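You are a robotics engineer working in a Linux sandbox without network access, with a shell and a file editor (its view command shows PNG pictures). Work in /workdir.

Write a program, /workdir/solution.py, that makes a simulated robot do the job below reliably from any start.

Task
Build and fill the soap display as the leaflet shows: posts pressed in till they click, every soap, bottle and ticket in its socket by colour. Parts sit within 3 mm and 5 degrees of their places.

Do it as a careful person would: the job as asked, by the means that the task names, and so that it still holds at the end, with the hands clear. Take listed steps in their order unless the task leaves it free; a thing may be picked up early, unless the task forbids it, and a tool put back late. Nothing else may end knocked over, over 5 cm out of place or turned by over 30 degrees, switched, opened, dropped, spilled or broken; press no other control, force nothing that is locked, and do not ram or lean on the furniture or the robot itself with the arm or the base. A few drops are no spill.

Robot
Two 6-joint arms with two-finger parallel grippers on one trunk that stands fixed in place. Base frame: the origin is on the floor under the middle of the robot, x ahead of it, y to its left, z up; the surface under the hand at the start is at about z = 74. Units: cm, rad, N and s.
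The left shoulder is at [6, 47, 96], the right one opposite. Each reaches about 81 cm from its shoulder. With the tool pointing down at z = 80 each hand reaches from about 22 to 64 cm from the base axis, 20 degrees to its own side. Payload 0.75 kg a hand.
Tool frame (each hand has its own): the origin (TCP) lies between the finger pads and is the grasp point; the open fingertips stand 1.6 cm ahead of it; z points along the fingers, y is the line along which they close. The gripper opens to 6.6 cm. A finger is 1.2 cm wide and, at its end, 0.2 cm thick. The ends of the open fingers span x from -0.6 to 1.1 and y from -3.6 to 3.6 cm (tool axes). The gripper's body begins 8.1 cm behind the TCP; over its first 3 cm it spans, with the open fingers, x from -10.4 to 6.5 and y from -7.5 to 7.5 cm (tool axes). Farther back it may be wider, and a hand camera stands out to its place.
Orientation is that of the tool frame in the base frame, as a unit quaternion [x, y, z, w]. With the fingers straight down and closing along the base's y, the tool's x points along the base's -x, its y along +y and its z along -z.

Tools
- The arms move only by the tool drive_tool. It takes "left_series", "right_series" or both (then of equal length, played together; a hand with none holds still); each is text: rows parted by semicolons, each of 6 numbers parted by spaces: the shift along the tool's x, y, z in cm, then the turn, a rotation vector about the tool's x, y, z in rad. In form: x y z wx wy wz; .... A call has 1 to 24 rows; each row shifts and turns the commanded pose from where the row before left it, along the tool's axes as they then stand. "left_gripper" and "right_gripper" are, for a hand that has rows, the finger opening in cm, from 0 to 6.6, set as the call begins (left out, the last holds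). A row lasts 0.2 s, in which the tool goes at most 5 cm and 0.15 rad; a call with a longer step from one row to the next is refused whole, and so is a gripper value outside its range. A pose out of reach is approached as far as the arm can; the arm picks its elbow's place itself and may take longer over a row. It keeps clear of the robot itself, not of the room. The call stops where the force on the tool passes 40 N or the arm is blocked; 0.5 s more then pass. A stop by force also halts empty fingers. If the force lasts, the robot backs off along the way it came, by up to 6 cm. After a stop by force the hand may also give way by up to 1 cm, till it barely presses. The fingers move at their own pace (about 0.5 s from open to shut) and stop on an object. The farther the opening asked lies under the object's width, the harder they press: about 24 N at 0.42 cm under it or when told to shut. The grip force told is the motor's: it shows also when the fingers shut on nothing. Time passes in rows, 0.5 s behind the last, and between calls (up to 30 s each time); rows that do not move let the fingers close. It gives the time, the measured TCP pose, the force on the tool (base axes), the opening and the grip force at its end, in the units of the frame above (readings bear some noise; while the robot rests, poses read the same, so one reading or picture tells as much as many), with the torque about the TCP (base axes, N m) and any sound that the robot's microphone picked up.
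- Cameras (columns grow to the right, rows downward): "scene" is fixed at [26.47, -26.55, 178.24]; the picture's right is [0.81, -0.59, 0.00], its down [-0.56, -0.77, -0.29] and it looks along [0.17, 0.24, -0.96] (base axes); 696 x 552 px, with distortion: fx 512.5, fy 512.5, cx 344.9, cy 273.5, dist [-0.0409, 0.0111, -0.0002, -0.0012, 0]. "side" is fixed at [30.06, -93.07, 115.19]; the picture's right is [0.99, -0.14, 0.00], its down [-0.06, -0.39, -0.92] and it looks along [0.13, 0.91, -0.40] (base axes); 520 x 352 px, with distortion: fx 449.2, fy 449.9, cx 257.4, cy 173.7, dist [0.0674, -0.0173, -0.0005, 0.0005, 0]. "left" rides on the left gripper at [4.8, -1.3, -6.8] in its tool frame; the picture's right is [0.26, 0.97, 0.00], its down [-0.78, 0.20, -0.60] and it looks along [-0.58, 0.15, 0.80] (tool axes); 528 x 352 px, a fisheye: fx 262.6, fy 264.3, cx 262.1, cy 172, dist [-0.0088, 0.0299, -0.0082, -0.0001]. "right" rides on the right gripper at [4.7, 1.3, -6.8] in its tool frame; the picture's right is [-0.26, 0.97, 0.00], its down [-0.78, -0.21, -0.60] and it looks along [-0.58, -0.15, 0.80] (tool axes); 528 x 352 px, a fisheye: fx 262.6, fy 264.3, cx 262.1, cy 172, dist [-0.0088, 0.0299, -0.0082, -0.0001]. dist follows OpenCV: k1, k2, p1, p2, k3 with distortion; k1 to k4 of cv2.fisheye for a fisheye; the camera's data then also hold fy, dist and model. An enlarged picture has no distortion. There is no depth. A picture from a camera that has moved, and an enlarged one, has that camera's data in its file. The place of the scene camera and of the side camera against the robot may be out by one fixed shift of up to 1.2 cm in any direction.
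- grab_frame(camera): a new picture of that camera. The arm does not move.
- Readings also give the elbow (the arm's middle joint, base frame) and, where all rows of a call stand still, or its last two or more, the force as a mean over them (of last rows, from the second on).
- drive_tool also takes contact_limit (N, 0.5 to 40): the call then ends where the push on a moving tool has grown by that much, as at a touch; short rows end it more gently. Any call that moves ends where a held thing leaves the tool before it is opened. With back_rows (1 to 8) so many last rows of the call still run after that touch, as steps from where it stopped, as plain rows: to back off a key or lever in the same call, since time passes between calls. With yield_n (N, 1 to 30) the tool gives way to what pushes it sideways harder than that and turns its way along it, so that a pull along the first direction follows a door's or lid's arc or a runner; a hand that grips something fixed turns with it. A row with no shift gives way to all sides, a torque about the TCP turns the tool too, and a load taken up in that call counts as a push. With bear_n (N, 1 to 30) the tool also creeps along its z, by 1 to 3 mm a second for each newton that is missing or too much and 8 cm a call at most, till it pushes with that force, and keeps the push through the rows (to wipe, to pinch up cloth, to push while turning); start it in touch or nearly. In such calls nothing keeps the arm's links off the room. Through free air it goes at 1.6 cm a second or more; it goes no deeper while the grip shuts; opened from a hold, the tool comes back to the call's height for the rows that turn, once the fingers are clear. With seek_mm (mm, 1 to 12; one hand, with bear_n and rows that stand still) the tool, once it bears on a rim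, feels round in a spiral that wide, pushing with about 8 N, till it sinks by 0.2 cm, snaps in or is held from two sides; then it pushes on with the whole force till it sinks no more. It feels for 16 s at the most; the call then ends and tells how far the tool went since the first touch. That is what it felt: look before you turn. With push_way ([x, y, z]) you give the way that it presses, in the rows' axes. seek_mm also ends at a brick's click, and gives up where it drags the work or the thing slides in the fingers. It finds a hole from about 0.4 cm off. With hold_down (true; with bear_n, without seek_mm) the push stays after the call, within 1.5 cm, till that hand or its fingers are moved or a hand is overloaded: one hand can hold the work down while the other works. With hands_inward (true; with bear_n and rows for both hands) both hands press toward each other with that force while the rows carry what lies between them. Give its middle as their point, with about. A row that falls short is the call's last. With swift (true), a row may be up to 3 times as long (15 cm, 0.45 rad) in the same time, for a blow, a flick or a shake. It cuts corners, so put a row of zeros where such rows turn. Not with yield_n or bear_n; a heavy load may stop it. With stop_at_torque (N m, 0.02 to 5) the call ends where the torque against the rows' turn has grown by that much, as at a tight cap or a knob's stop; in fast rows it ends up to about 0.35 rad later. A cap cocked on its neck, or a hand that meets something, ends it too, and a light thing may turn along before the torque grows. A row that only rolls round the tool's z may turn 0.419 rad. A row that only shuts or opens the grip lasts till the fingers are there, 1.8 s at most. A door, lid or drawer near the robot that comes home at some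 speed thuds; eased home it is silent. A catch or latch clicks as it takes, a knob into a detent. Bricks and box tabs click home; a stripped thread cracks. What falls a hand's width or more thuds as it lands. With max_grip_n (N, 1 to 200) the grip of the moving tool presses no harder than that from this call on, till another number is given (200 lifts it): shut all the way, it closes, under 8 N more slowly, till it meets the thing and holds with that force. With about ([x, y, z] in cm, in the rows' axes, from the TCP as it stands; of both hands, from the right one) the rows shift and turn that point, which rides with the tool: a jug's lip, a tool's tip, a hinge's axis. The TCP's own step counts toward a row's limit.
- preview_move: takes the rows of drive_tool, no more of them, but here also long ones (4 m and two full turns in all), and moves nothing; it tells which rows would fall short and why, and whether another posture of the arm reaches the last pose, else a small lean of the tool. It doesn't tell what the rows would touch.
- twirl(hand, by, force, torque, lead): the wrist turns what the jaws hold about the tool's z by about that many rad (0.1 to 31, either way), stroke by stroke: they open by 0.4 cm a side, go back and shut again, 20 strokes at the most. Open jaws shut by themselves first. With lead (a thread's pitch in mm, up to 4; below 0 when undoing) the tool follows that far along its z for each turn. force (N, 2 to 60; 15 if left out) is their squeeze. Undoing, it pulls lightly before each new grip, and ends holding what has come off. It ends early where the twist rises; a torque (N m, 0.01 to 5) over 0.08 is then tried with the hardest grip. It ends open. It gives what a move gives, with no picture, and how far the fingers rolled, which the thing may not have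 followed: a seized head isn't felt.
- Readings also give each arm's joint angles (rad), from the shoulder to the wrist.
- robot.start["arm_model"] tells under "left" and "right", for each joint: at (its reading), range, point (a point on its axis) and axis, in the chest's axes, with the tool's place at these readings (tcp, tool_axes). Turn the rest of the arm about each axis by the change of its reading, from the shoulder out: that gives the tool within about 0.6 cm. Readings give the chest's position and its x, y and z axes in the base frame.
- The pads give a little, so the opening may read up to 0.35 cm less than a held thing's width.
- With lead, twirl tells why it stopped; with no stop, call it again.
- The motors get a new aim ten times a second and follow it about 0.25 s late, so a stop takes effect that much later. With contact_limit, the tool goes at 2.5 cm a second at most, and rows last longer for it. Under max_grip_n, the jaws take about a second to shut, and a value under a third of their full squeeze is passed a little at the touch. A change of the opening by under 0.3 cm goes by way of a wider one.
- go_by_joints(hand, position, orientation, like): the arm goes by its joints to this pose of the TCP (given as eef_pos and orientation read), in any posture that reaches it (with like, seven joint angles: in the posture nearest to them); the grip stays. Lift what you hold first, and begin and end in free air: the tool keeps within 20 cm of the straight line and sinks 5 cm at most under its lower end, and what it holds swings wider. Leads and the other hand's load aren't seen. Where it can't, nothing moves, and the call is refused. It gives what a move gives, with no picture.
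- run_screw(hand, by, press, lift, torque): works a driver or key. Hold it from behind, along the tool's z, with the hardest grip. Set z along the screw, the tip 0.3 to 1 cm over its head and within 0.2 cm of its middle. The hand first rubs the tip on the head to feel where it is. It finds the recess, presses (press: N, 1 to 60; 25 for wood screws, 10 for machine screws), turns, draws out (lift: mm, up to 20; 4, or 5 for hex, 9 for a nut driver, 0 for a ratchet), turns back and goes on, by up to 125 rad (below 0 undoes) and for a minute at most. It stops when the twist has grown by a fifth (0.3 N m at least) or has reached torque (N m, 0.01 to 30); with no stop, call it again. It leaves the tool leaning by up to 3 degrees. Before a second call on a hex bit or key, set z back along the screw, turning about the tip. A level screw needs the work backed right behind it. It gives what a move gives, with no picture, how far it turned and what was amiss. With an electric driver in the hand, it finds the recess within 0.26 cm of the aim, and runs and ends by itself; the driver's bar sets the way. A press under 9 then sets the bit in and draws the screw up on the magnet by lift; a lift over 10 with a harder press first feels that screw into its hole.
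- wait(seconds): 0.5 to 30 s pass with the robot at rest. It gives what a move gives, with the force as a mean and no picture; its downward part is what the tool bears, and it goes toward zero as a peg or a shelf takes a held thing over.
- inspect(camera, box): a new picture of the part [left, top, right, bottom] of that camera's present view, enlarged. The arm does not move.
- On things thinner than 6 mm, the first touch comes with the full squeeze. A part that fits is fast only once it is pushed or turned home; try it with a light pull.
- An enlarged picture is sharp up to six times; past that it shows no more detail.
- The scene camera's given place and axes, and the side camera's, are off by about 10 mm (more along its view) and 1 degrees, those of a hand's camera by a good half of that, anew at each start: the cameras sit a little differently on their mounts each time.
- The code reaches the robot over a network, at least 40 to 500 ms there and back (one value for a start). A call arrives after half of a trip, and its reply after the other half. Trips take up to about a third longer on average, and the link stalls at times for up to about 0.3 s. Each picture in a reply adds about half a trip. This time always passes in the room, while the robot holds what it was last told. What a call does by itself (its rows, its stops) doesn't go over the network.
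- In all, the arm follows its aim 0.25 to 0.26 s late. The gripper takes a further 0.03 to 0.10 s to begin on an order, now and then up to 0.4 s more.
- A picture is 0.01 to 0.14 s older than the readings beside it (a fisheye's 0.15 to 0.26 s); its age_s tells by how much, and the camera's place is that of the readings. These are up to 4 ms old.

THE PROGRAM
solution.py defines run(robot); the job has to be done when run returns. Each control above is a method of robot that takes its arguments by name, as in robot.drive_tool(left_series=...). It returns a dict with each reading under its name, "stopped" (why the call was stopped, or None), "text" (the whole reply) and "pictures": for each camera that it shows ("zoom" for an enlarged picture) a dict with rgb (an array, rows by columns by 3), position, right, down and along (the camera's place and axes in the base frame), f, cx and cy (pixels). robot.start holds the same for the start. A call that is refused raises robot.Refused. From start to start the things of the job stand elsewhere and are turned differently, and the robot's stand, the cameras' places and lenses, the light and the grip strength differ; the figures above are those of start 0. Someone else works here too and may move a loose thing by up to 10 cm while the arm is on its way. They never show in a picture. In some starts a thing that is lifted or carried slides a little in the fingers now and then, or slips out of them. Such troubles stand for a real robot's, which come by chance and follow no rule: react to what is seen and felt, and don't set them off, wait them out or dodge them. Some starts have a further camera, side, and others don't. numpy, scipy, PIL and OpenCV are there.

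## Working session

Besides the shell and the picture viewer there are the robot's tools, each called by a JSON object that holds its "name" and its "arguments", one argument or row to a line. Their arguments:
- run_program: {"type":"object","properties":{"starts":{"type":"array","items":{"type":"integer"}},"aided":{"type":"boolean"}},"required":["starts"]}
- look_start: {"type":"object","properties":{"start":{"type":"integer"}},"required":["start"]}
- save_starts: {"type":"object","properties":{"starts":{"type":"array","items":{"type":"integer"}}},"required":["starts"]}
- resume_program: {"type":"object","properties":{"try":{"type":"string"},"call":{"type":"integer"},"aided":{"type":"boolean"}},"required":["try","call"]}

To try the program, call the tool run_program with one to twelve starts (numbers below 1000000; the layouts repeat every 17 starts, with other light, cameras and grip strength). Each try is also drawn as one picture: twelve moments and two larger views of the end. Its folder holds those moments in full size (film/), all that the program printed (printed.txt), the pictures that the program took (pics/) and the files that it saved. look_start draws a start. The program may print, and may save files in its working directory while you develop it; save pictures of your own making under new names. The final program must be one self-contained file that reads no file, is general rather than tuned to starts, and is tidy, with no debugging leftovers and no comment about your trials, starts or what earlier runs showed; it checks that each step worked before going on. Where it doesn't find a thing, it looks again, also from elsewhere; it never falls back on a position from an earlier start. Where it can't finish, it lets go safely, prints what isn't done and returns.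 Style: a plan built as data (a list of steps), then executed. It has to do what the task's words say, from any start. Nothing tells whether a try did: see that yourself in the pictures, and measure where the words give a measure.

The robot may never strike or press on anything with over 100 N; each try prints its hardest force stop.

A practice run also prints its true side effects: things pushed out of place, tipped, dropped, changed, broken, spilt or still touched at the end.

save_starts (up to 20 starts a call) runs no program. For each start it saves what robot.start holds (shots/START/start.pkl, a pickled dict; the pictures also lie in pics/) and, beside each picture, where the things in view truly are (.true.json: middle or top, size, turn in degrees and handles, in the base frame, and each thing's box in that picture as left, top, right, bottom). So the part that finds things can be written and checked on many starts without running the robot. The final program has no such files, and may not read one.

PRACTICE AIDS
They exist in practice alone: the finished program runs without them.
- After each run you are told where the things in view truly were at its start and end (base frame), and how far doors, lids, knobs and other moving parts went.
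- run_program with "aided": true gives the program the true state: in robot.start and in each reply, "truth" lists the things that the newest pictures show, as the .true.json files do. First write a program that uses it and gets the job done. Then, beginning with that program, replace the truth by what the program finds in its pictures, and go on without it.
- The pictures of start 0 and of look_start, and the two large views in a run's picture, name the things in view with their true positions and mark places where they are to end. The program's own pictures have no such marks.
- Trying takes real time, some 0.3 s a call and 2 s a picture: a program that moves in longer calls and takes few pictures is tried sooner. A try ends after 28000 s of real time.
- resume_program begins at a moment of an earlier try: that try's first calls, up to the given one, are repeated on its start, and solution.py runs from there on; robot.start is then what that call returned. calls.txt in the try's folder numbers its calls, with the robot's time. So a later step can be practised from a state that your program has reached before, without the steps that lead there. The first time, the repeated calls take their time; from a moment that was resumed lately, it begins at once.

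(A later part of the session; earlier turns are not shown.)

```bash
cd /workdir && cat src/h_*.py src/i_*.py
```

```text
# ---------------------------------------------------------------- what is known of the bench

COLOURS = ["pink", "yellow", "green", "blue", "purple"]  # the leaflet's order, from the left
IN_HOLDER = TABLE + 0.4

# what to look for, large things first: kind, paint, and how it is laid out
INVENTORY = ([("leaflet", "white", rot(-0.53 * EX), TABLE + 1), ("base", "wood", UPRIGHT, TABLE),
              ("shelf", "wood", UPRIGHT, TABLE), ("header", "teal", UPRIGHT, IN_HOLDER)]
             + [("support", "wood", ON_SIDE, TABLE)] * 2
             + [("soap", colour, UPRIGHT, TABLE) for colour in COLOURS]
             + [("bottle", colour, UPRIGHT, TABLE) for colour in ("orange", "orange", "white", "white")]
             + [("post", "white", ON_FACE, TABLE)] * 2 + [("rack", "dark", UPRIGHT, TABLE)]
             + [("ticket", colour, UPRIGHT, IN_HOLDER) for colour in COLOURS])


def on_its_level(thing, shift, turn):
    """The covariance of a thing that may lie somewhat shifted and turned, but neither higher nor tilted."""
    return spread([shift, shift, 0.02], [0.002, 0.002, turn], pose(thing.middle()), thing.T[:3, 3])


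class FixedCamera:
    def __init__(self, robot, name):
        self.robot, self.name = robot, name
        self.whole = View(robot.start["pictures"][name])

    def picture(self, box_=None):
        if box_ is None:
            view = View(self.robot.grab_frame(camera=self.name)["pictures"][self.name], self.whole.grey)
        else:
            view = View(self.robot.inspect(camera=self.name, box=box_)["pictures"]["zoom"], self.whole.grey)
        view.T = self.whole.T
        return view

    def close_up(self, points):
        """An enlarged picture round some points, or None where they are out of view."""
        if self.whole.shows(self.whole.project(points)).mean() < 0.5:
            return None
        return self.picture(self.whole.frame_round(points, self.whole.size))

    def overview(self, areas):
        """The whole view, sharpened in some areas (x range, y range) of the table."""
        corners = [apply(T, CORNERS * half) for T, half in (box(x, y, (TABLE, TABLE)) for x, y in areas)]
        return Overview([view for view in [self.picture(), *map(self.close_up, corners)] if view])


class Bench:
    def __init__(self, robot):
        self.scene = FixedCamera(robot, "scene")
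        self.side = FixedCamera(robot, "side") if "side" in robot.start["pictures"] else None
        self.things, self.clutter, self.seated = [], [], {}

    def all(self, kind):
        return [thing for thing in self.things if thing.kind == kind]

    def lookalikes(self, thing):
        return [other for other in self.things
                if other is not thing and (other.kind == "leaflet" or set(other.paints) & set(thing.paints))]

    def survey(self):
        """Find everything, and the scene camera's true height and tilt."""
        top = self.scene.overview(itertools.product(((22, 46), (46, 70)), ((-48, -16), (-16, 16), (16, 48))))
        self.things = []
        for kind, paint, R, level in INVENTORY:
            thing = Thing(kind, paint)
            where = top.seen & ~top.covered(self.lookalikes(thing))
            if kind == "ticket":
                where &= top.covered(self.all("rack"), 2.5)
            found = top.match(thing, [(R, level)], where & ((top.x < 82) | (kind == "leaflet")))
            if not found or found[0][0] < 0.15:
                raise Trouble(f"the {thing} is not to be seen")
            thing.T = found[0][1]
            self.things.append(thing)
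            if kind == "base":
                self.base = thing
                self.level_camera(top)
        header, = self.all("header")
        free = {thing: on_its_level(thing, 0.5, 0.08) for thing in self.things}
        free.update({top: spread([0.01, 0.01, 1], [0.02, 0.02, 1e-4]), self.things[0]: spread(1.5, 0.1)})
        Fit([top], self.things, free, self.things, reaches=(9, 5, 3))
        self.things.append(Thing("stand", "dark", shifted(header.T, (TABLE - IN_HOLDER) * EZ)))
        straight_down = pose(self.scene.whole.T[:3, 3], np.c_[-EY, -EX, -EZ])
        self.scene.whole.T, self.scene.whole.grey = top.T @ inv(straight_down) @ self.scene.whole.T, top.grey
        self.top = top
        corners = np.vstack([thing.corners() for thing in self.things[1:]])
        self.near_edge, self.left_edge = corners[:, 0].min(), corners[:, 1].max()
        self.clutter = top.clutter(top.seen & ~top.covered(self.things, 1.5) & (top.x > self.near_edge)
                                   & (top.x < 78) & (top.y < self.left_edge))
        for thing in self.all("support"):
            if thing.T[1, 2] < 0:  # its ends look alike; the one on the left counts as its top
                thing.T = turned(thing.T, math.pi * EZ, thing.middle())
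        for thing in self.all("post"):
            self.tell_ends(thing, self.scene.close_up(thing.corners()), on_its_level(thing, 0.4, 0.04))

    def tell_ends(self, thing, view, covariance):
        """Fit a thing as it was found and turned end for end, and keep the better fit."""
        fits = []
        for thing.T in (thing.T, turned(thing.T, math.pi * EZ, (thing.corners().max(0) + thing.corners().min(0)) / 2)):
            search(thing, covariance, contours([view], [thing], self.things))
            fits.append((Fit([view], [thing], {thing: covariance}, self.things).support(thing)[0], thing.T))
        thing.T = max(fits, key=lambda fit: fit[0])[1]
        log("ends", thing, [round(float(f[0]), 2) for f in fits], thing.T[:3, 2])

    def level_camera(self, top):
        """Take the camera's height from the size in which it shows the base."""
        self.tell_ends(self.base, top, spread([0.6, 0.6, 2], [0.01, 0.01, 0.05]))
        rise = (TABLE + 2.2 - self.base.T[2, 3]) * EZ
        top.T, self.base.T = shifted(top.T, rise), pose(self.base.T[:3, 3] + rise, about_z(heading(self.base.T[:3, 0])))

    def display(self):
        return [self.base, *self.seated]

    def loose(self):
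        return [thing for thing in self.things if thing.kind in HOLDS and thing not in self.display()]

    def standing(self, but=()):
        return self.clutter + [b for thing in self.things if thing not in but for b in thing.boxes()]

    def obstacles(self, but=()):
        table = box((15, 120), (-150, 70), (TABLE - 20, TABLE - 0.15))
        trunk = box((-15, 13), (-30, 30), (TABLE - 20, TABLE + 22))
        return [table, trunk] + self.standing(but)

    def overhang(self, thing, poses):
        """How far a thing at these poses would stand out of the part of the table on which the kit was laid."""
        corners = poses[..., :3, :3] @ thing.corners(np.eye(4)).T + poses[..., :3, 3:]
        return np.maximum(self.near_edge - corners[..., 0, :].min(-1), corners[..., 1, :].max(-1) - self.left_edge)

    @contextlib.contextmanager
    def imagined(self):
        """Whatever is changed within is put back afterwards."""
        poses, seated = [thing.T for thing in self.things], dict(self.seated)
        try:
            yield
        finally:
            self.seated = seated
            for thing, T in zip(self.things, poses):
                thing.T = T

    def follow_base(self):
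        for thing, T in self.seated.items():
            thing.T = self.base.T @ T


# ---------------------------------------------------------------- the leaflet's steps, and how to bring them within reach

# seat: the part's place in the base's frame; into: the kind of part that has its socket; depth: that socket's
Step = namedtuple("Step", "kind paint seat into depth")

PLAN = ([Step("support", "wood", (x, y, 0), "base", 1.1) for x, y in SUPPORT_SLOTS]
        + [Step("shelf", "wood", (0, 2.6, 5.5), "support", 1.1)]
        + [Step("post", "white", (x, y, 0), "base", 1.2) for x, y in POST_HOLES]
        + [Step("header", "teal", (0, 6.6, 19.3), "post", 2.2)]
        + [Step("bottle", paint, (x, 2.6, 6.1), "shelf", 1.2) for x, paint in zip(BOTTLE_WELLS, ("orange", "white", "white", "orange"))]
        + [Step("soap", paint, (x, SOAP_ROW, -1.2), "base", 1.2) for x, paint in zip(COLUMNS, COLOURS)]
        + [Step("ticket", paint, (x, TICKET_ROW, -1.2), "base", 1.2) for x, paint in zip(COLUMNS, COLOURS)])

# the base is slid to one place for each of these
STAGES = [("support", "shelf"), ("post", "header"), ("bottle", "soap", "ticket")]

Transfer = namedtuple("Transfer", "cost arm thing goal width take put step", defaults=[None])
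Demand = namedtuple("Demand", "arm holds costs")  # tool poses in some frame, any one of which would do
Stroke = namedtuple("Stroke", "arm grip q path")  # path: the poses through which the base slides
Shift = namedtuple("Shift", "estimate spent strokes blockers")  # blockers: loose things in the base's way
STROKE_COST, ASIDE_COST, RELAY_COST, UNDONE_COST = 4.0, 5.0, 8.0, 50.0
RELAY_COSTS = {"shelf": 20.0, "header": np.inf, "ticket": 14.0}  # these lack room, or hardly stand


def demand(arm, holds, costs):
    """Of the holds with a finite cost, the cheapest for each orientation of the hand."""
    holds, costs = holds.reshape(-1, 4, 4), np.broadcast_to(costs, holds.shape[:-2]).ravel()
    order = np.argsort(costs)[:np.isfinite(costs).sum()]
    order = order[np.unique(np.rint(50 * holds[order, :3, :2]).astype(int).reshape(-1, 6), axis=0, return_index=True)[1]]
    return Demand(arm, holds[order], costs[order])


def least_cost(demands, frames):
    """For each frame, the cost of the easiest way to meet one of the demands there."""
    best = np.full(len(frames), np.inf)
    for arm, holds, costs in demands:
        wrists = (frames[:, :3] @ backed_off(holds, arm.chain.hand)[:, :, 3].T) - arm.chain.root[:3, 3:]
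        span = np.linalg.norm(wrists, axis=1) / (arm.chain.upper + arm.chain.fore)
        likely = np.argsort(costs + excess(span, 0.8, 0.93) + 100 * (span > 0.98), axis=1)[:, :6]
        frame, rank = np.nonzero(np.take_along_axis(span, likely, 1) < 0.98)
        hold = likely[frame, rank]
        np.minimum.at(best, frame, costs[hold] + effort(arm.chain, frames[frame] @ holds[hold])[0])
    return best


def arcs(points, angles, lengths):
    """How the base slides, in its own frame, when it is pulled at these points in these directions."""
    turns = np.outer(points[:, 0] * np.sin(angles) - points[:, 1] * np.cos(angles), lengths) / 13.0 ** 2
    chords = about_z(angles[:, None] + turns / 2)[..., 0] * (lengths * np.sinc(turns / 2 / math.pi))[..., None]
    return pose(chords, about_z(turns))


class Planner:
    def __init__(self, arms, bench):
        self.arms, self.bench, self.random = arms, bench, np.random.default_rng(0)

    def parts_for(self, step):
        return [thing for thing in self.bench.loose() if (thing.kind, thing.paint) == (step.kind, step.paint)]

    def stances(self, thing, T, spread_, gone=()):
        obstacles = stacked(self.bench.obstacles(but=[thing, *gone]))
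        return [stances(arm, thing.kind, T, GRIPS[thing.kind], spread_, obstacles) for arm in self.arms]

    def transfer(self, thing, goal, takes=None, puts=None):
        """The easiest way to carry a thing to a goal in one grip; its cost is infinite where there is none."""
        grips, ways = GRIPS[thing.kind], []
        takes, puts = takes or self.stances(thing, thing.T, SPREAD_TO_TAKE), puts or self.stances(thing, goal, SPREAD_TO_LEAVE)
        for arm, take, put in zip(self.arms, takes, puts):
            cost = grips.cost + take.cost + put.cost
            best = cost.argmin()
            ways.append(Transfer(cost[best], arm, thing, goal, grips.width[best], pick_row(take, best), pick_row(put, best)))
        return min(ways, key=lambda way: way.cost)

    def spots(self, thing, keep_out, count=8000):
        """Free places for a thing, and a cost for each that grows with its neighbours' nearness."""
        bench, random = self.bench, self.random
        rests = [thing.T[:3, :3]] if thing.kind in ("support", "post") else [UPRIGHT, thing.T[:3, :3]]
        rests = np.array([thing.resting(squared_up(R), np.zeros(2)) for R in rests])[random.integers(len(rests), size=count)]
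        places = random.uniform((20, -40, 0), (62, 45, 0), (count, 3))
        if thing.kind == "support":  # the shelf, which lies between the arms, serves as a table too
            places[:300] = apply(bench.all("shelf")[0].T, random.uniform((-8, 0, 1.8), (8, 0, 1.8), (300, 3))) - TABLE * EZ
        poses = pose(places, about_z(random.uniform(0, 2 * math.pi, count))) @ rests
        local, halves = stacked(thing.boxes(np.eye(4)))
        room = clearance(poses[:, None] @ local, halves, stacked(bench.standing(but=[thing]) + list(keep_out)), 6.0)
        room[(places[:, 2] > 1) & (room > -0.3)] = 4.0
        free = (room > 1.2) & (bench.overhang(thing, poses) < 0.5)
        return poses[free], excess(room[free], 6.0, 2.5)

    def detour(self, thing, goal=None, keep_out=()):
        """The easiest transfer to a free spot, from which (if a goal is given) a second one reaches the goal."""
        grips, (spots, cost) = GRIPS[thing.kind], self.spots(thing, keep_out)
        takes = self.stances(thing, thing.T, SPREAD_TO_TAKE)
        puts = takes if goal is None else self.stances(thing, goal, SPREAD_TO_LEAVE)
        holds = symmetries(thing.kind)[:, None] @ grips.T
        hope = cost + sum(least_cost([demand(arm, holds, grips.cost + end.cost) for arm, end in zip(self.arms, ends)], spots)
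                          for ends in (takes, puts))
        ways = []
        for i in np.argsort(hope)[:min(40, np.isfinite(hope).sum())]:
            there = self.stances(thing, spots[i], SPREAD_TO_TAKE)
            first = self.transfer(thing, spots[i], takes, there)
            total = cost[i] + first.cost + self.transfer(thing, goal, there, puts).cost
            if np.isfinite(total):
                ways.append(first._replace(cost=total))
                if len(ways) == 5:
                    break
        return min(ways, key=lambda way: way.cost, default=Transfer(np.inf, None, thing, thing.T, 0, None, None))

    def next_move(self, step):
        """The transfer to make next for a step: its part to its seat or to a handier spot, or a neighbour out of the way."""
        goal, parts = self.bench.base.T @ pose(step.seat), self.parts_for(step)
        ways = [self.transfer(part, goal)._replace(step=step) for part in parts]
        if min(way.cost for way in ways) > RELAY_COST:
            ways += [way._replace(cost=way.cost + 3) for way in (self.detour(part, goal) for part in parts)]
        if np.isinf(min(way.cost for way in ways)):
            near = [other for other in self.bench.loose() if other not in parts and other.kind != "header"
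                    and clearance(*stacked(other.boxes()), stacked(parts[0].boxes()), 9.0) < 8.0]
            for other in near:
                if np.isfinite(self.grip_cost(parts[0], [other])) and np.isinf(self.grip_cost(parts[0])):
                    ways.append(self.detour(other, keep_out=[(T, half + 8) for T, half in parts[0].boxes()]))
        return min(ways, key=lambda way: way.cost)

    def grip_cost(self, thing, gone=()):
        return min(take.cost.min() for take in self.stances(thing, thing.T, SPREAD_TO_TAKE, gone))

    def aside(self, thing, strokes):
        return self.detour(thing, keep_out=[b for stroke in strokes for T in stroke.path[::-2] for b in self.bench.base.boxes(T)])

    def rehearse(self, steps, shift, limit):
        """What shifting the base and then doing some steps would cost; a step that cannot be done counts much."""
        bench, cost = self.bench, shift.spent
        with bench.imagined():
            for thing in shift.blockers:
                move = self.aside(thing, shift.strokes)
                thing.T, cost = move.goal, cost + (0 if np.isfinite(move.cost) else np.inf)
            bench.base.T = shift.strokes[-1].path[-1] if shift.strokes else bench.base.T
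            for step in itertools.takewhile(lambda _: cost < limit, steps):
                bench.follow_base()
                own = 0
                for _ in range(3):
                    move = self.next_move(step)
                    move.thing.T, own = move.goal, own + move.cost
                    if move.step:
                        break
                cost += min(own if move.step else np.inf, UNDONE_COST * (2 if step is steps[0] else 1))
                bench.seated[move.thing if move.step else self.parts_for(step)[0]] = pose(step.seat)
        return cost

    def shift_for(self, steps):
        """The way to slide the base that makes some steps easiest, its own trouble counted."""
        best, least, tried = None, np.inf, []
        for shift in sorted(self.shifts(steps), key=lambda other: other.estimate):
            if len(tried) == 6 or shift.estimate > least - 2:
                break
            end = shift.strokes[-1].path[-1] if shift.strokes else self.bench.base.T
            if not shift.strokes or all(norm(gap(end, other) / np.repeat([3.5, 0.25], 3)) > 1 for other in tried):
                cost = self.rehearse(steps, shift, least)
                log("  rehearsed", end[:2, 3], math.degrees(heading(end[:3, 0])), len(shift.strokes), shift.blockers, shift.estimate, cost)
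                tried.append(end)
                if cost < least:
                    best, least = shift, cost
        return best or Shift(0, 0, [], [])

    def display_boxes(self, seated):
        """The table and the seated parts, in the base's frame."""
        return [box((-60, 60), (-60, 60), (-9, -2.35))] + [b for thing, T in seated.items() for b in thing.boxes(T)]

    def demands(self, steps):
        """For each step, the tool poses in the base's frame that would seat its part; then those that slide it on."""
        seated = dict(self.bench.seated)
        for step in steps:
            grips = GRIPS[step.kind]
            takes = {thing: np.array([take.cost for take in self.stances(thing, thing.T, SPREAD_TO_TAKE, seated)])
                     for thing in self.parts_for(step) if thing not in seated}
            thing = min(takes, key=lambda part: takes[part].min())
            holds = pose(step.seat) @ symmetries(step.kind)[:, None] @ grips.T
            cost, down = np.full(holds.shape[:2], np.inf), holds[..., 2, 2] < 0.2
            cost[down] = crowding(holds[down], np.broadcast_to(grips.width + SPREAD_TO_LEAVE, down.shape)[down],
                                  stacked(self.display_boxes(seated) + self.bench.base.boxes(np.eye(4))))
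            relay = RELAY_COSTS.get(step.kind, RELAY_COST) + min(takes[thing].min(), RELAY_COST)
            yield [demand(arm, holds, cost + grips.cost + np.minimum(take, relay)) for arm, take in zip(self.arms, takes[thing])]
            seated[thing] = pose(step.seat)
        if len(seated) < len(PLAN):
            grips = self.base_grips(seated)
            yield [demand(arm, grips.T, grips.cost) for arm in self.arms]

    def base_grips(self, seated):
        grips = GRIPS["base"]
        return grips._replace(cost=0.5 * crowding(grips.T, grips.width + SPREAD_TO_TAKE, stacked(self.display_boxes(seated))))

    def pulls(self, arm, frames, grips, around):
        """Random strokes from some poses of the base: (index of the pose, grips, postures, paths, cost at each point)."""
        origin, grips = self.random.integers(len(frames), size=12000), pick_row(grips, self.random.integers(len(grips.T), size=12000))
        cost, q = effort(arm.chain, frames[origin] @ grips.T)
        keep = np.flatnonzero(cost + grips.cost < 5)[:min(2500, 700 * len(frames))]
        origin, grips, cost, q = origin[keep], pick_row(grips, keep), cost[keep], q[keep]
        lengths = np.arange(0, 21, 1.25)
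        paths = frames[origin, None] @ arcs((grips.T @ pose(PAD))[:, :3, 3], self.random.uniform(0, 2 * math.pi, len(q)), lengths)
        tools = paths @ grips.T[:, None]
        postures = arm.chain.postures(tools)
        postures = postures[np.arange(len(q)), :, np.abs(postures[:, 0] - q[:, None]).sum(-1).argmin(-1)]
        smooth = np.abs(np.diff(postures, axis=1, prepend=postures[:, :1])).max(-1) < 0.5
        local, halves = stacked(PALM_BOXES + [CAMERA_BOX] + finger_hulls(3.0)[1:])
        smooth[:, ::2] &= clearance(tools[:, ::2, None] @ local, halves, around, 0.3) > 0.2
        strain = np.maximum.accumulate(np.where(smooth, arm.chain.strain(postures), np.inf), axis=1)
        return origin, grips, q, paths, STROKE_COST + (grips.cost + 0.3 * cost)[:, None] + 0.5 * strain + 0.04 * lengths

    def shifts(self, steps):
        """Ways to slide the base, each with an estimate of what it and some steps after it would cost."""
        bench, demands, grips = self.bench, list(self.demands(steps)), self.base_grips(self.bench.seated)
        movable = [thing for thing in bench.loose() if thing.kind in ("shelf", "soap", "bottle")]
        strip = [box((0, bench.near_edge + 6), (-60, 60), (TABLE, TABLE + 1)) for thing in movable if thing.kind == "shelf"]
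        around, fixed = stacked(bench.standing(bench.display())), stacked(bench.standing(bench.display() + movable) + strip)
        (slab, half), = bench.base.boxes(np.eye(4))

        def too_near(paths, obstacles):
            room = clearance(paths[:, :, None] @ slab, half + 20 * EZ, obstacles, 1.6)
            return np.logical_or.accumulate(room < np.minimum(1.5, room[:, :1] - 0.1 + 0.12 * np.arange(room.shape[1])), axis=1)

        def total(frames, spent, limit):
            spent = spent + excess(bench.overhang(bench.base, frames), 0.5, 2.0)
            for step_demands in demands:
                hopeful = spent < limit
                spent[hopeful] += np.minimum(least_cost(step_demands, frames[hopeful]),
                                             UNDONE_COST * (2 if step_demands is demands[0] else 1))
            return spent

        frames, spent, moved, ways = bench.base.T[None], np.zeros(1), np.zeros((1, len(movable)), bool), [[]]
        found, known = [Shift(total(frames, spent, np.inf)[0], 0, [], [])], {}
        for _ in range(6):
            reached, limit = {}, min(shift.estimate for shift in found) + 15
            for arm in self.arms:
                origin, held, q, paths, cost = self.pulls(arm, frames, grips, around)
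                cost[too_near(paths, fixed) | np.logical_or.accumulate(bench.overhang(bench.base, paths) > 5, axis=1)] = np.inf
                swept = np.zeros((*cost.shape, len(movable)), bool)
                for k, thing in enumerate(movable):
                    swept[..., k] = too_near(paths, stacked(thing.boxes())) & ~moved[origin, k, None]
                cost += spent[origin, None] + ASIDE_COST * swept.sum(-1)
                cells = np.rint(np.dstack([paths[..., :2, 3] / 2, np.arctan2(paths[..., 1, 0], paths[..., 0, 0]) / 0.14])).tolist()
                for i, j in np.argwhere(cost < limit - len(steps)).tolist():
                    cell = tuple(cells[i][j])
                    if j > 1 and cost[i, j] < known.get(cell, np.inf):
                        stroke = Stroke(arm, pick_row(held, i), q[i], paths[i, :j + 1])
                        known[cell] = cost[i, j]
                        reached[cell] = paths[i, j], cost[i, j], moved[origin[i]] | swept[i, j], ways[origin[i]] + [stroke]
            if not reached:
                break
            *columns, ways = zip(*reached.values())
            frames, spent, moved = map(np.array, columns)
            found += [Shift(estimate, spent[i], ways[i], list(itertools.compress(movable, moved[i])))
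                      for i, estimate in enumerate(total(frames, spent, limit)) if estimate < limit]
        return found
```

```bash
cd /workdir && cat src/j_*.py src/k_*.py src/l_*.py src/m_*.py
```

```text
# ---------------------------------------------------------------- moving about and looking

class Worker:
    def __init__(self, robot):
        self.robot = robot
        self.arms = [Arm(robot, "left"), Arm(robot, "right")]
        self.bench = Bench(robot)
        self.planner = Planner(self.arms, self.bench)

    def other(self, arm):
        return self.arms[arm is self.arms[0]]

    def travel(self, arm, q, margin=2.5):
        """Go to a posture by a free way; the other arm withdraws if it has to."""
        other = self.other(arm)
        if not other.held and Router(arm, stacked(other.boxes()), 3.0).room(q[None]) < 3.0:
            self.park(other)
        obstacles = stacked(self.bench.obstacles(but=[arm.held]) + other.boxes())
        for least in (margin, 0.6 * margin, 0.3 * margin):
            route = Router(arm, obstacles, least).route(arm.q, q)
            if route:
                for stop in route:
                    arm.swing(stop)
                return
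            log("no route", arm, least, arm.q, q)
        raise Trouble(f"the {arm} finds no free way")

    def park(self, *arms):
        for arm in arms or self.arms:
            if np.abs(arm.q - arm.PARKED).max() > 0.1:
                self.travel(arm, arm.PARKED)

    def lookouts(self, arm, count):
        """Postures from which the hand's camera sees the parts, chosen to tell most about the arm's errors."""
        random, tries = np.random.default_rng(0), 1500
        marks = [thing.middle() for kind in ("base", "base", "shelf", "post", "rack") for thing in self.bench.all(kind)]
        turn = about_z(random.uniform(0, 7, tries))
        R = turn @ about_y(math.pi - random.uniform(0, 1.3, tries)) @ about_z(random.uniform(0, 7, tries)) @ arm.mount[:3, :3]
        eyes = np.array(marks)[random.integers(len(marks), size=tries)] - random.uniform(24, 34, (tries, 1)) * R[..., 2]
        T = (pose(eyes, R) @ inv(arm.mount))
        q = arm.chain.postures(T[(R[:, 2, 2] < -0.55) & (T[:, 2, 3] > TABLE + 15) & (T[:, 0, 3] > 27)]).reshape(-1, 6)
        q = q[(arm.chain.strain(q) < 2.5) & (q[:, 0] < 1.3)]
        q = q[Router(arm, stacked(self.bench.obstacles()), 6.0).room(q) > 6.0]
        seen = arm.camera(q, np.zeros(18))
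        J = np.stack([gap(seen, arm.camera(q, 0.01 * step)) / SIGHTING / 0.01 for step in np.diag(ARM_ERRORS)], -1)
        known, told, chosen = np.eye(18), J.transpose(0, 2, 1) @ J, []
        for _ in range(count):
            chosen.append(np.argmax(np.linalg.slogdet(known + told)[1]))
            known = known + told[chosen[-1]]
        return sorted(q[chosen], key=lambda posture: posture[3])

    def calibrate(self):
        """Picture the parts from many postures; adjust parts and cameras together; fit each arm's errors."""
        bench, shots = self.bench, {}
        marks = [thing for thing in bench.things if thing.kind in ("base", "shelf", "support", "header", "soap", "post")]

        def register(view, covariance):
            prior = view.T
            search(view, covariance, contours([view], marks, bench.things))
            return Fit([view], marks, {view: covariance}, bench.things, {view: prior}).support(view)

        def fit_arms():
            for arm_ in self.arms:
                own = [(q_, view.T) for view, (by, q_) in shots.items() if by is arm_ and view in good]
                if len(own) < 4:
                    raise Trouble(f"the camera of the {arm_} does not make out the parts")
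                arm_.calibrate(*map(np.array, zip(*own)))

        for arm in self.arms:
            for q in self.lookouts(arm, 9):
                self.travel(arm, q, 5.0)
                arm.grip(6.6)
                view = arm.view()
                shots[view] = arm, arm.q
            self.park(arm)
            arm.lens.grey = np.median([view.grey for view, (by, _) in shots.items() if by is arm], axis=0)
        for shift, turn in ((1.5, 0.05), (0.4, 0.015)):
            good = []
            for view, (arm, q) in shots.items():
                view.T = arm.chain.forward(q) @ arm.mount
                share, count = register(view, spread(shift, turn))
                if share > 0.5 and count > 80:
                    good.append(view)
            fit_arms()
        fixed = [bench.top]
        side = bench.side and bench.side.close_up(np.vstack([thing.corners() for thing in marks[:2]]))
        if side and register(side, spread(1.8, 0.02))[0] > 0.45:
            fixed.append(side)
        before = bench.top.T
        free = {view: spread(1, 0.03) for view in good + fixed}
        free.update({thing: on_its_level(thing, 0.2, 0.03) for thing in marks})
        fit = Fit(good + fixed, marks, free, bench.things, reaches=(5, 3))
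        log("bundle", [round(float(fit.support(v)[0]), 2) for v in good + fixed], gap(before, bench.top.T))
        fit_arms()
        log("cal", np.round([norm(gap(arm.chain.forward(q) @ arm.mount, view.T)[:3]) for view, (arm, q) in shots.items()], 2))
        bench.scene.whole.T = bench.top.T @ inv(before) @ bench.scene.whole.T
        if side in fixed:
            bench.side.whole.T = side.T
        else:
            bench.side = None


# ---------------------------------------------------------------- watching the work

class Watcher(Worker):
    def watch(self, arm, thing, goal, postures):
        """Bring the other hand's camera to where it sees a part above its goal, across the working hand's view."""
        other, random, tries = self.other(arm), np.random.default_rng(0), 2500
        edges = thing.shape.hulls[0][0] if thing.shape.drums else thing.shape.edges[:, :3]
        edges = random.choice(edges[edges[:, 2] < 2.5], 40)
        marks = apply(goal, edges) + random.uniform(1.3, 2.6, (40, 1)) * EZ
        target = marks.mean(0)
        R = (about_z(random.uniform(0, 7, tries)) @ about_y(math.pi - random.uniform(0.5, 1.4, tries))
             @ about_z(random.uniform(0, 7, tries)))
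        q = other.chain.postures(pose(target - random.uniform(24, 44, (tries, 1)) * R[..., 2], R) @ inv(other.mount)).reshape(-1, 6)
        q = np.vstack([other.q, q[other.chain.strain(q) < 2.5][:400]])
        in_the_way = self.bench.obstacles() + [b for posture in (arm.q, *postures) for b in arm.boxes(posture)] + thing.boxes(goal)
        q = q[Router(other, stacked(in_the_way), 6.0).room(q) > 6.0][:120]
        screens = [(T, half) for T, half in self.bench.standing(but=[thing]) if norm(T[:3, 3] - target) < 30] + arm.boxes(postures[0])
        own_sight, merits = unit(target - (arm.chain.forward(postures[0]) @ arm.mount)[:3, 3]), []
        for posture, camera in zip(q, other.chain.forward(q) @ other.mount):
            sight, way = unit(target - camera[:3, 3]), norm((posture - other.q) * Router.SWEEP)
            merits.append(2 * np.mean(~blocked(camera[:3, 3], marks, screens)) - abs(sight @ own_sight) ** 2 - (sight[2] + 0.55) ** 2
                          - norm(target - camera[:3, 3]) / 80 - way / 1000 - 0.15 * (way > 1) - 9 * (sight @ camera[:3, 2] < 0.985))
        if not merits:
            self.park(other)
        elif np.any(q[np.argmax(merits)] != other.q):
            self.travel(other, q[np.argmax(merits)], 4.0)
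        if other.opening < 6.3:
            other.grip(6.6)

    def views_of(self, arm, thing):
        """Pictures of a thing by the working hand, by the other hand, and from above as far as the arms allow."""
        other, scene = self.other(arm), self.bench.scene
        views = [arm.view()]
        points = np.vstack([thing.corners(), thing.T[:3, 3] + CORNERS * (5, 5, 2)])
        camera = other.tool() @ other.mount
        if unit(thing.T[:3, 3] - camera[:3, 3]) @ camera[:3, 2] > 0.9:
            views.append(other.view(points))
            views[-1].hidden_by += arm.boxes()
        screens = arm.boxes() + other.boxes()
        if np.mean(blocked(scene.whole.T[:3, 3], thing.corners(), screens)) < 0.5:
            for view in filter(None, [scene.close_up(points)]):
                view.hidden_by = screens
                views.append(view)
        return views

    def measure(self, arm, thing, step, covariance, expected):
        """Locate a part together with the display; give the pose in which it would sit, and how well it was seen."""
        bench, views = self.bench, self.views_of(arm, thing)
        owners = [part for part in bench.seated if part.kind == step.into]
        free = {view: spread(0.08, 0.002) for view in views}
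        free[bench.base] = on_its_level(bench.base, 0.3, 0.02)
        priors = {body: body.T for body in free}
        search(bench.base, free[bench.base], contours(views, [bench.base], bench.things))
        Fit(views, [bench.base], free, bench.things, priors, reaches=(7,))
        bench.follow_base()
        for part in owners:
            free[part], priors[part] = spread([0.07, 0.07, 0.04], [0.012, 0.012 * (part.kind != "shelf") + 0.002, 0.01], part.T), part.T
        free[thing] = covariance
        thing.T = priors[thing] = expected()
        for body in (*owners, thing):
            search(body, free[body], contours(views, [body], bench.things))
        fit = Fit(views, [thing, bench.base, *owners], free, bench.things, priors)
        snap(fit, views, "m")
        log("  measure", [np.round(fit.support(thing, v), 2) for v in views], "base", [fit.support(bench.base, v)[1] for v in views],
            gap(priors[bench.base], bench.base.T)[[0, 1, 5]], "sd", np.sqrt(np.diag(fit.doubt(thing)))[:3].round(2))
        seat = bench.base.T @ pose(step.seat)
        if owners:
            rims = [np.r_[bench.seated[part][:2, 3] if len(owners) > 1 else step.seat[:2], step.seat[2] + step.depth] for part in owners]
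            nominal = apply(bench.base.T, rims)
            seen = np.array([apply(part.T @ inv(bench.seated[part]), rim) for part, rim in zip(owners, rims)])
            turn = wrap(heading(seen[-1] - seen[0]) - heading(nominal[-1] - nominal[0]))
            log("  owners", (seen - nominal).round(2).tolist(), [np.round(fit.support(p), 2) for p in owners])
            seat = nudged(seat, np.r_[(seen - nominal).mean(0), 0, 0, turn])
        bench.follow_base()
        return seat, fit.support(thing)

    def sight(self, arm, thing):
        """Place a resting thing more exactly, by a picture of the hand's camera."""
        view, covariance, before = arm.view(), on_its_level(thing, 0.4, 0.08), thing.T
        search(thing, covariance, contours([view], [thing], self.bench.things))
        fit = Fit([view], [thing], {thing: covariance, view: spread(0.07, 0.003)}, self.bench.things)
        snap(fit, [view], "s")
        share, count = fit.support(thing)
        log("  sight", thing, share, count, gap(before, thing.T)[[0, 1, 5]])
        if share < 0.4:
            thing.T = before
            raise Trouble(f"the {thing} is no longer where it was")


# ---------------------------------------------------------------- taking, seating and sliding

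class Handler(Watcher):
    def reach_for(self, arm, thing, hold, q, width):
        """Bring the fingers round a thing and shut them."""
        self.travel(arm, arm.chain.nearest(backed_off(thing.T @ hold), q))
        arm.move(backed_off(thing.T @ hold, 4), opening=width + SPREAD_TO_TAKE)
        self.sight(arm, thing)
        T = thing.T @ hold
        arm.move(backed_off(T, 1.5), 1.0)
        arm.move(T, 1.0)
        arm.settle(T, 0.25)
        arm.grip(0)
        log("  shut", gap(arm.tool(), T)[:3].round(2), arm.opening, width)
        if not width - 0.55 < arm.opening < width + 0.3 or arm.opening < 0.08:
            raise Trouble(f"the fingers did not close on the {thing} as they should")

    def take(self, move):
        arm, thing = move.arm, move.thing
        self.reach_for(arm, thing, move.take.hold, move.take.q, move.width)
        arm.held, arm.in_hand = thing, inv(move.put.hold)
        arm.move(shifted(arm.tool(), LIFT * EZ), 1.0)

    def let_go(self, arm, thing):
        """Open the fingers as far as the neighbours allow, and back off."""
        T, obstacles, width = arm.tool(), stacked(self.bench.standing(but=[thing, self.bench.base])), arm.opening + 0.2
        for spread_ in (1.5, 1.1, 0.8, SPREAD_TO_LEAVE):
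            local, halves = stacked(finger_boxes(width + spread_))
            if clearance(T @ local, halves, obstacles) > 0.25:
                break
        arm.held = None
        arm.grip(width + spread_)
        arm.move(backed_off(T), 1.0, rest=False)

    def gauge(self, move):
        """Find how the part lies in the hand, and the pose of its seat."""
        arm, thing = move.arm, move.thing
        was = arm.in_hand
        covariance = spread([0.45, 0.15, 0.45], [0.025, 0.1, 0.025], arm.tool() @ pose(PAD), thing.T[:3, 3])
        seat, (share, count) = self.measure(arm, thing, move.step, covariance, lambda: arm.tool() @ was)
        if share < 0.35:
            raise Trouble(f"the {thing} is not to be seen in the hand")
        arm.in_hand = inv(arm.tool()) @ thing.T
        log("  gauge: pad at", apply(inv(arm.in_hand), PAD).round(2), "was", apply(inv(was), PAD).round(2),
            "turn", gap(was, arm.in_hand)[3:].round(2), "off", gap(np.eye(4), inv(seat) @ thing.T).round(2), arm.opening)
        return seat

    def peck(self, arm, seat, depth, bias, extra):
        """Lower the part onto its socket, and on home if it seems to go in; give its pose as seen from the seat."""
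        def lower(heights):
            arm.glide([seat @ nudged(pose(height * EZ), bias) @ inv(arm.in_hand) for height in heights], rest=False)
            off_ = gap(np.eye(4), inv(seat) @ arm.held.T)
            log("   peck to %.1f" % heights[-1], off_.round(2), arm.force.round(0), "SNAP" * ("snap" in arm.said))
            return off_

        off = lower(depth + np.array([0.7, 0.7, 0.45, 0.1, -0.25, -0.6]))
        if off[2] < depth - 0.1 or norm(off[:2]) < 0.1:
            off = lower(np.arange(-extra, depth - 0.7, 0.35)[::-1])
        return off

    def seat(self, move):
        arm, thing, step = move.arm, move.thing, move.step
        seat, bias = self.bench.base.T @ pose(step.seat), np.zeros(6)
        self.travel(arm, arm.chain.nearest(shifted(seat, (step.depth + 3) * EZ) @ move.put.hold, move.put.q))
        for attempt in range(18):
            if attempt % 3 == 0:
                arm.move(shifted(seat, (step.depth + 1.5) * EZ) @ inv(arm.in_hand), 1.0)
                seat = self.gauge(move)
            off = self.peck(arm, seat, step.depth, bias, 1.3 if step.kind == "post" else 0.6)
            if "snap" in arm.said or off[2] < 0.4 and step.kind != "post":
                break
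            bias[[0, 1, 5]] -= 0.7 * off[[0, 1, 5]]
            bias[:2] += self.planner.random.normal(size=2) * 0.01 * attempt
        else:
            raise Trouble(f"the {thing} does not go in")
        log("  SEATED", thing, "pecks", attempt + 1)
        arm.glide([arm.tool()])
        self.let_go(arm, thing)
        seat, (share, count) = self.measure(arm, thing, step, spread(0.2, 0.03, thing.T), lambda: self.bench.base.T @ pose(step.seat))
        log("  verify", gap(np.eye(4), inv(self.bench.base.T @ pose(step.seat)) @ thing.T).round(2))
        self.bench.seated[thing] = pose(step.seat)
        self.bench.follow_base()

    def set_down(self, move):
        arm, thing = move.arm, move.thing
        T = move.goal @ move.put.hold
        self.travel(arm, arm.chain.nearest(shifted(T, LIFT * EZ), move.put.q))
        arm.glide([shifted(T, height * EZ) for height in (3, 2, 1.2, 0.7, 0.3, 0, -0.3)], rest=False)
        log("  set down", gap(T, arm.tool()).round(2))
        arm.glide([arm.tool()])
        thing.T = thing.resting(squared_up(thing.T[:3, :3]), thing.middle(), thing.corners(move.goal)[:, 2].min())
        self.let_go(arm, thing)
        self.sight(arm, thing)

    def carry(self, move):
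        arm, thing = move.arm, move.thing
        log("=== carry", thing, move.step and move.step.seat, arm, move.cost, "pad", apply(move.put.hold, PAD).round(1), "dir", move.put.hold[:3, 2].round(1))
        if move.step:
            T = move.goal @ move.put.hold
            postures = [arm.chain.nearest(tool, move.put.q) for tool in (shifted(T, 2.5 * EZ), backed_off(T), shifted(T, 8 * EZ))]
            self.watch(arm, thing, move.goal, postures + [move.take.q])
        self.take(move)
        if move.step:
            self.seat(move)
        else:
            self.set_down(move)

    def slide(self, stroke):
        """Grip a wall of the base and draw it along a path, leading by as much as the soft arm falls behind."""
        arm, base, grip = stroke.arm, self.bench.base, stroke.grip
        log("=== slide", arm, apply(grip.T, PAD).round(1), gap(stroke.path[0], stroke.path[-1])[[0, 1, 5]])
        self.park(self.other(arm))
        self.reach_for(arm, base, grip.T, stroke.q, grip.width)
        hold, lead = inv(base.T) @ arm.tool(), np.zeros(3)
        tools = base.T @ inv(stroke.path[0]) @ stroke.path @ hold
        marks = [*range(0, len(tools) - 1, 3), len(tools) - 1, len(tools) - 1]
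        try:
            for a, b in zip(marks, marks[1:]):
                arm.glide([shifted(T, lead) for T in line(tools[a], tools[b], 0.9)], rest=False)
                behind = gap(arm.tool() @ pose(PAD), tools[b] @ pose(PAD))
                log("   behind", behind.round(2), arm.force.round(0), arm.opening)
                lead += 0.7 * behind[:3]
                if norm(lead) > 5 or arm.opening < grip.width - 0.8:
                    break
            arm.glide([arm.tool()])
        finally:
            R = about_z(heading((arm.tool() @ inv(hold))[:3, 0]))
            base.T = pose(np.r_[(apply(arm.tool(), PAD) - R @ apply(hold, PAD))[:2], base.T[2, 3]], R)
            self.bench.follow_base()
        self.let_go(arm, base)
        views, covariance, felt = [arm.view(), self.bench.scene.close_up(base.corners())], on_its_level(base, 1.0, 0.12), base.T
        views[1].hidden_by = arm.boxes()
        for some in (views[1:], views):
            search(base, covariance, contours(some, [base], self.bench.things))
            fit = Fit(some, [base], {base: covariance, views[0]: spread(0.1, 0.003)}, self.bench.things)
            self.bench.follow_base()
            covariance = covariance / 25
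        snap(fit, views, "b")
        log("  slid: to plan", gap(stroke.path[-1], base.T)[[0, 1, 5]], "to felt", gap(felt, base.T)[[0, 1, 5]], [fit.support(v) for v in views])
        if fit.support(base)[0] < 0.45:
            raise Trouble("the base is not where the hand left it")


# ---------------------------------------------------------------- the job

class Job(Handler):
    def undone(self):
        return [step for step in PLAN if not any(np.allclose(T[:3, 3], step.seat) for T in self.bench.seated.values())]

    def bring_within_reach(self, steps):
        for _ in range(10):
            shift = self.planner.shift_for(steps)
            if not shift.strokes:
                return
            for thing in shift.blockers:
                self.carry(self.planner.aside(thing, shift.strokes))
            self.slide(shift.strokes[0])
            save(self)

    def build(self):
        placed_for = None
        while self.undone():
            step = self.undone()[0]
            stage, = [kinds for kinds in STAGES if step.kind in kinds]
            if stage != placed_for:
                self.bring_within_reach([other for other in self.undone() if other.kind in stage])
                placed_for = stage
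            move = self.planner.next_move(step)
            if np.isinf(move.cost):
                raise Trouble(f"no way for {step}")
            self.carry(move)
            save(self)
```

```bash
cd /workdir && cat dev/rec.py dev/full.py dev/lib.py dev/plan_test.py dev/ed.py dev/lg dev/pt build.sh
```

```text
# ---- development recorder
import pickle, time, builtins, traceback, sys, os
class Rec:
    def __init__(self, robot, n=0):
        global REC
        REC=self
        self._r=robot; self.start=robot.start; self.Refused=robot.Refused; self.truth=None
        self._f=open('calls.pkl','wb'); self.n=n; self.t=0; self._save('start',{},robot.start)
    def _save(self,name,k,r):
        r=dict(r)
        if r.get('pictures'):
            r['pictures']={c:dict(p,rgb=cv2.imencode('.png',p['rgb'],[cv2.IMWRITE_PNG_COMPRESSION,1])[1]) for c,p in r['pictures'].items()}
        pickle.dump((name,k,r),self._f); self._f.flush()
    def __getattr__(self,name):
        fn=getattr(self._r,name)
        def call(**k):
            r=fn(**k); self.n+=1; self.t=r.get('time',self.t); self._save(name,k,r); self.truth=r.get('truth',self.truth)
            if r.get('stopped') or r.get('sound') or r.get('sounds'): log('  !!',name,r.get('stopped'),r.get('sound'),r.get('sounds'))
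            return r
        return call
_logf=None;REC=None;_t0=time.time()
def log(*a):
    global _logf
    if _logf is None: _logf=open('log.txt','w')
    with np.printoptions(precision=3,suppress=True,linewidth=250):
        builtins.print('[%d %.0f]'%((REC.n,REC.t) if REC else (0,0)),*[round(float(x),3) if isinstance(x,float) else x for x in a],file=_logf,flush=True)
class _P(pickle.Pickler):
    def persistent_id(s,o):
        if isinstance(o,Rec): return ('robot',)
        if isinstance(o,Shape): return ('shape',[k for k,v in SHAPES.items() if v is o][0])
        if isinstance(o,type) and globals().get(o.__name__) is o and o.__module__==Rec.__module__: return ('class',o.__name__)
class _U(pickle.Unpickler):
    def persistent_load(s,i): return REC if i[0]=='robot' else SHAPES[i[1]] if i[0]=='shape' else globals()[i[1]]
def save(w,name=None):
    if not name: w.bench.top=None
    top=getattr(w.bench,'top',None)
    if top: top.maps={}
    with open('state_%s.pkl'%(name or REC.n),'wb') as f: _P(f).dump((REC.n,w.__dict__))
    log('saved',name or '','real %.0f'%(time.time()-_t0),truth_note(w))
def load(cls,robot,path):
    r=Rec(robot) if robot else None
    n,d=_U(open(path,'rb')).load();w=cls.__new__(cls);w.__dict__.update(d)
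    if r: r.n=n
    w.planner=Planner(w.arms,w.bench)
    if not hasattr(w.arms[0],'lens'):
        f=open(os.path.dirname(path)+'/calls.pkl','rb');C=[pickle.load(f) for _ in range(n)]
        for a in w.arms:
            V=[View(dict(c[2]['pictures'][a.side],rgb=cv2.imdecode(c[2]['pictures'][a.side]['rgb'],1))) for c in C if c[0]=='grab_frame' and c[1]['camera']==a.side]
            a.lens=V[0];a.lens.grey=np.median([v.grey for v in V],axis=0)
    return w
def show(p,level=150):
    i=(p['rgb'] if isinstance(p,dict) else p)[:,:,::-1].astype(float); return np.ascontiguousarray(np.clip(i*level/np.percentile(i,80),0,255).astype(np.uint8))
def draw(fit,view,scale=1):
    im=cv2.resize(show(view.rgb),None,fx=scale,fy=scale,interpolation=cv2.INTER_CUBIC)
    for c in fit.contours:
        if c.view is view:
            for p,b in zip(view.project(apply(c.thing.T,c.points)),c.belief):
                cv2.circle(im,tuple((((p+.5)*scale-.5)*8).astype(int)),6,(0,255,0) if b>.4 else (0,0,255),-1,cv2.LINE_AA,3)
    return im
def snap(fit,views,name):
    os.makedirs('fit',exist_ok=True)
    for i,v in enumerate(views): cv2.imwrite('fit/%04d_%s_%d.jpg'%(REC.n,name,i),draw(fit,v))
def truth_note(w):
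    if not REC.truth: return ''
    B=[t for t in REC.truth if t['name']=='display base']
    if not B or not w.bench.seated: return ''
    B=pose(np.array(B[0]['centre'])+1.1*EZ,about_z(np.radians(B[0]['yaw'])));x,T=list(w.bench.seated.items())[-1]
    c=(x.corners(T).max(0)+x.corners(T).min(0))/2
    t=min(REC.truth,key=lambda t:norm(apply(inv(B),t['centre'])-c))
    e=apply(inv(B),t['centre'])-c
    return 'TRUTH %s %s tilt %s'%(t['name'],e.round(1),t.get('tilt')) if norm(e)<2 else ''
def resume(robot):
    """load the saved state that fits the robot's present readings"""
    import glob,json
    key=json.load(open('/workdir/dev/resume.json'))
    return load(Job,robot,key)
def run(robot):
    try:
        w=Job(Rec(robot));w.park();w.bench.survey();w.calibrate();save(w,'cal');w.build();w.park();log('DONE')
    except Exception: log(traceback.format_exc())
import glob,pickle,sys,os,json
for _f in sorted(glob.glob('/workdir/src/*.py')): exec(compile(open(_f).read(),_f,'exec'))
exec(compile(open('/workdir/dev/rec.py').read(),'rec','exec'))
def log(*a): print(*a)
sys.path.insert(0,'/workdir')
from mont import mont
np.set_printoptions(precision=3,suppress=True,linewidth=200)
def calls(run):
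    f=open(glob.glob(f'/workdir/runs/*{run}')[0]+'/calls.pkl','rb');out=[]
    while True:
        try: out.append(pickle.load(f))
        except Exception: return out
def pic(c,cam=None):
    p=c[2]['pictures'];p=dict(p[cam] if cam else list(p.values())[0])
    p['rgb']=cv2.imdecode(p['rgb'],1);return p
def show(p,level=150):
    i=(p['rgb'] if isinstance(p,dict) else p)[:,:,::-1].astype(float); return np.ascontiguousarray(np.clip(i*level/np.percentile(i,80),0,255).astype(np.uint8))
def chains(st):
    ch=pose(st['chest position'],np.array(st['chest axes']).T)
    return {s:Chain(st['arm_model'][s],ch) for s in('left','right')}
def readT(r,s): return pose(r[s+'_eef_pos'],Rotation.from_quat(r[s+'_orientation']).as_matrix())
def draw(fit,view,scale=1):
    im=cv2.resize(show(view.rgb),None,fx=scale,fy=scale,interpolation=cv2.INTER_CUBIC)
    for c in fit.contours:
        if c.view is view:
            for p,b in zip(view.project(apply(c.thing.T,c.points)),c.belief):
                cv2.circle(im,tuple((((p+.5)*scale-.5)*8).astype(int)),8,(0,255,0) if b>.4 else (0,0,255),-1,cv2.LINE_AA,3)
    return im
def truth_things(tr):
    out=[]
    for t in tr:
        n=t['name'].split();R=about_z(np.radians(t['yaw']));c=np.array(t['centre'])
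        foot=c-[0,0,t['size'][2]/2]
        if n[-1]=='base': out.append(Thing('base','wood',pose(c+[0,0,1.1],R)))
        elif n[-1]=='shelf': out.append(Thing('shelf','wood',pose(foot,R)))
        elif n[-1]=='board': out.append(Thing('header','teal',pose(foot,R)))
        elif n[-1]=='box': out.append(Thing('soap',n[0],pose(foot,R)))
        elif n[-1]=='ticket': out.append(Thing('ticket',n[0],pose(foot,R)))
    return out
def readq(ch,r,h):
    T=readT(r,h);q=np.array(r[h+'_joint angles'])[JOINTS]
    W=np.r_[[1/.006]*3,[1/.0006]*3];J=ch.jacobian(q)*W[:,None]
    return q+np.linalg.solve(J.T@J+np.eye(6)/.0004**2,J.T@(W*gap(ch.forward(q),T)))
def rect(v,O,a,b,ra,rb,s,gam=1):
    A,B=np.meshgrid(np.arange(*ra,1/s),np.arange(*rb,1/s));im=v.sample(v.project(np.array(O,float)+A[...,None]*a+B[...,None]*b),v.rgb)
    im=np.clip((im[...,::-1]/150.)**gam*255,0,255).astype(np.uint8).copy()
    for i in range(int(np.ceil(ra[0])),int(ra[1])+1):
        for j in range(int(np.ceil(rb[0])),int(rb[1])+1):
            if s>8 or i%10==j%10==0: cv2.circle(im,(int((i-ra[0])*s),int((j-rb[0])*s)),2 if i%5==0 and j%5==0 else int(s>15),(0,0,255) if i==0 or j==0 else (0,255,255),-1)
    return im
class Replay:
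    """replays recorded calls in order (skipping those of other names)"""
    class Refused(Exception): pass
    def __init__(s,run):
        s.C=calls(run);s.i=0;s.start=s.dec(s.C[0][2])
    def dec(s,r):
        r=dict(r)
        if r.get('pictures'): r['pictures']={c:dict(p,rgb=cv2.imdecode(p['rgb'],1)) for c,p in r['pictures'].items()}
        return r
    def __getattr__(s,name):
        def call(**k):
            s.i+=1
            while s.C[s.i][0]!=name: s.i+=1
            return s.dec(s.C[s.i][2])
        return call
def state(s,name='cal',cls=None): return load(cls or Handler,None,sorted(glob.glob(f'/workdir/runs/*{s}/state_{name}.pkl'))[-1])
def plan_pic(b,extra=(),bg=True,sc=.45):
    top=b.top;im=show(top.rgb) if bg else np.full(top.rgb.shape,200,np.uint8)
    for boxes,col in [(b.clutter,(0,0,255)),([x for t in b.things for x in t.boxes()],(0,120,0))]+list(extra):
        for T,h in boxes:
            P=apply(T,CORNERS*h);P[:,2]=TABLE
            cv2.polylines(im,[cv2.convexHull(np.int32(top.project(P)))],True,col,2)
    return cv2.resize(im[250:,250:],None,fx=sc,fy=sc,interpolation=cv2.INTER_AREA)
exec(open('/workdir/dev/lib.py').read())
import time
V='-v' in sys.argv
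def log(*a):
    if V: print(*[round(float(x),1) if isinstance(x,float) else x for x in a])
def P(T): return '(%.0f,%.0f,%.0f)'%(T[0,3],T[1,3],np.degrees(heading(T[:3,0])))
rng=np.random.default_rng(1)
for s in [a for a in sys.argv[1:] if a[0]!='-']:
    w=state(s);b=w.bench;p=Planner(w.arms,b);out=[s,P(b.base.T)]
    for kinds in STAGES:
        steps=[x for x in PLAN if x.kind in kinds];out.append('\n  ');t=time.time()
        for _ in range(9):
            sh=p.shift_for(steps)
            if not sh.strokes: break
            for x in sh.blockers:
                d=p.aside(x,sh.strokes);out.append('aside %s %s'%(x,P(d.goal)));x.T=d.goal
            for k in sh.strokes[:1 if '-r' in sys.argv else 9]: out.append(k.arm.side[0]+'>'+P(k.path[-1]));b.base.T=k.path[-1];b.follow_base()
            if '-r' not in sys.argv: break
            b.base.T=nudged(b.base.T,rng.normal(size=6)*[.5,.5,0,0,0,.05]);b.follow_base()
        out.append('[%.0fs]'%(time.time()-t))
        for st in steps:
            for _ in range(3):
                y=p.next_move(st);y.thing.T=y.goal
                if y.step: break
                out.append('R'+y.arm.side[0]+('' if y.thing.kind==st.kind else str(y.thing)))
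            out.append('%s:%s%.0f'%(st.kind[:2],y.arm.side[0],y.cost))
            b.seated[y.thing]=pose(st.seat);b.follow_base()
    print(*out,flush=True)
def ed(f,*pairs):
    import glob
    p=glob.glob(f'/workdir/src/{f}*')[0] if '/' not in f else f
    s=open(p).read()
    for a,b in zip(pairs[::2],pairs[1::2]):
        if isinstance(a,tuple):
            i=s.index(a[0]);j=s.index(a[1],i) if a[1] else len(s);s=s[:i]+b+s[j:]
        else:
            assert s.count(a)==1,(s.count(a),a)
            s=s.replace(a,b)
    open(p,'w').write(s)
#!/bin/bash
sed -E 's/array\(//g; s/np.float64\(//g; s/\)//g; s/ +/ /g; s/\[ /[/g; s/ \]/]/g; s/ ,/,/g; s/([ [-])0\./\1./g' /workdir/runs/*$1*/log.txt
#!/bin/bash
cd /workdir; export OMP_NUM_THREADS=1 OPENBLAS_NUM_THREADS=1
python3 dev/plan_test.py 170 171 172 173 174 179 "$@" > /tmp/o1 2>&1 & python3 dev/plan_test.py 177 181 182 183 185 186 "$@" > /tmp/o2 2>&1; wait; cat /tmp/o1 /tmp/o2
#!/bin/bash
cd /workdir; cat src/*.py dev/rec.py ${1:-/tmp/e.py} > solution.py; python3 -c "import ast;ast.parse(open('solution.py').read())"
```

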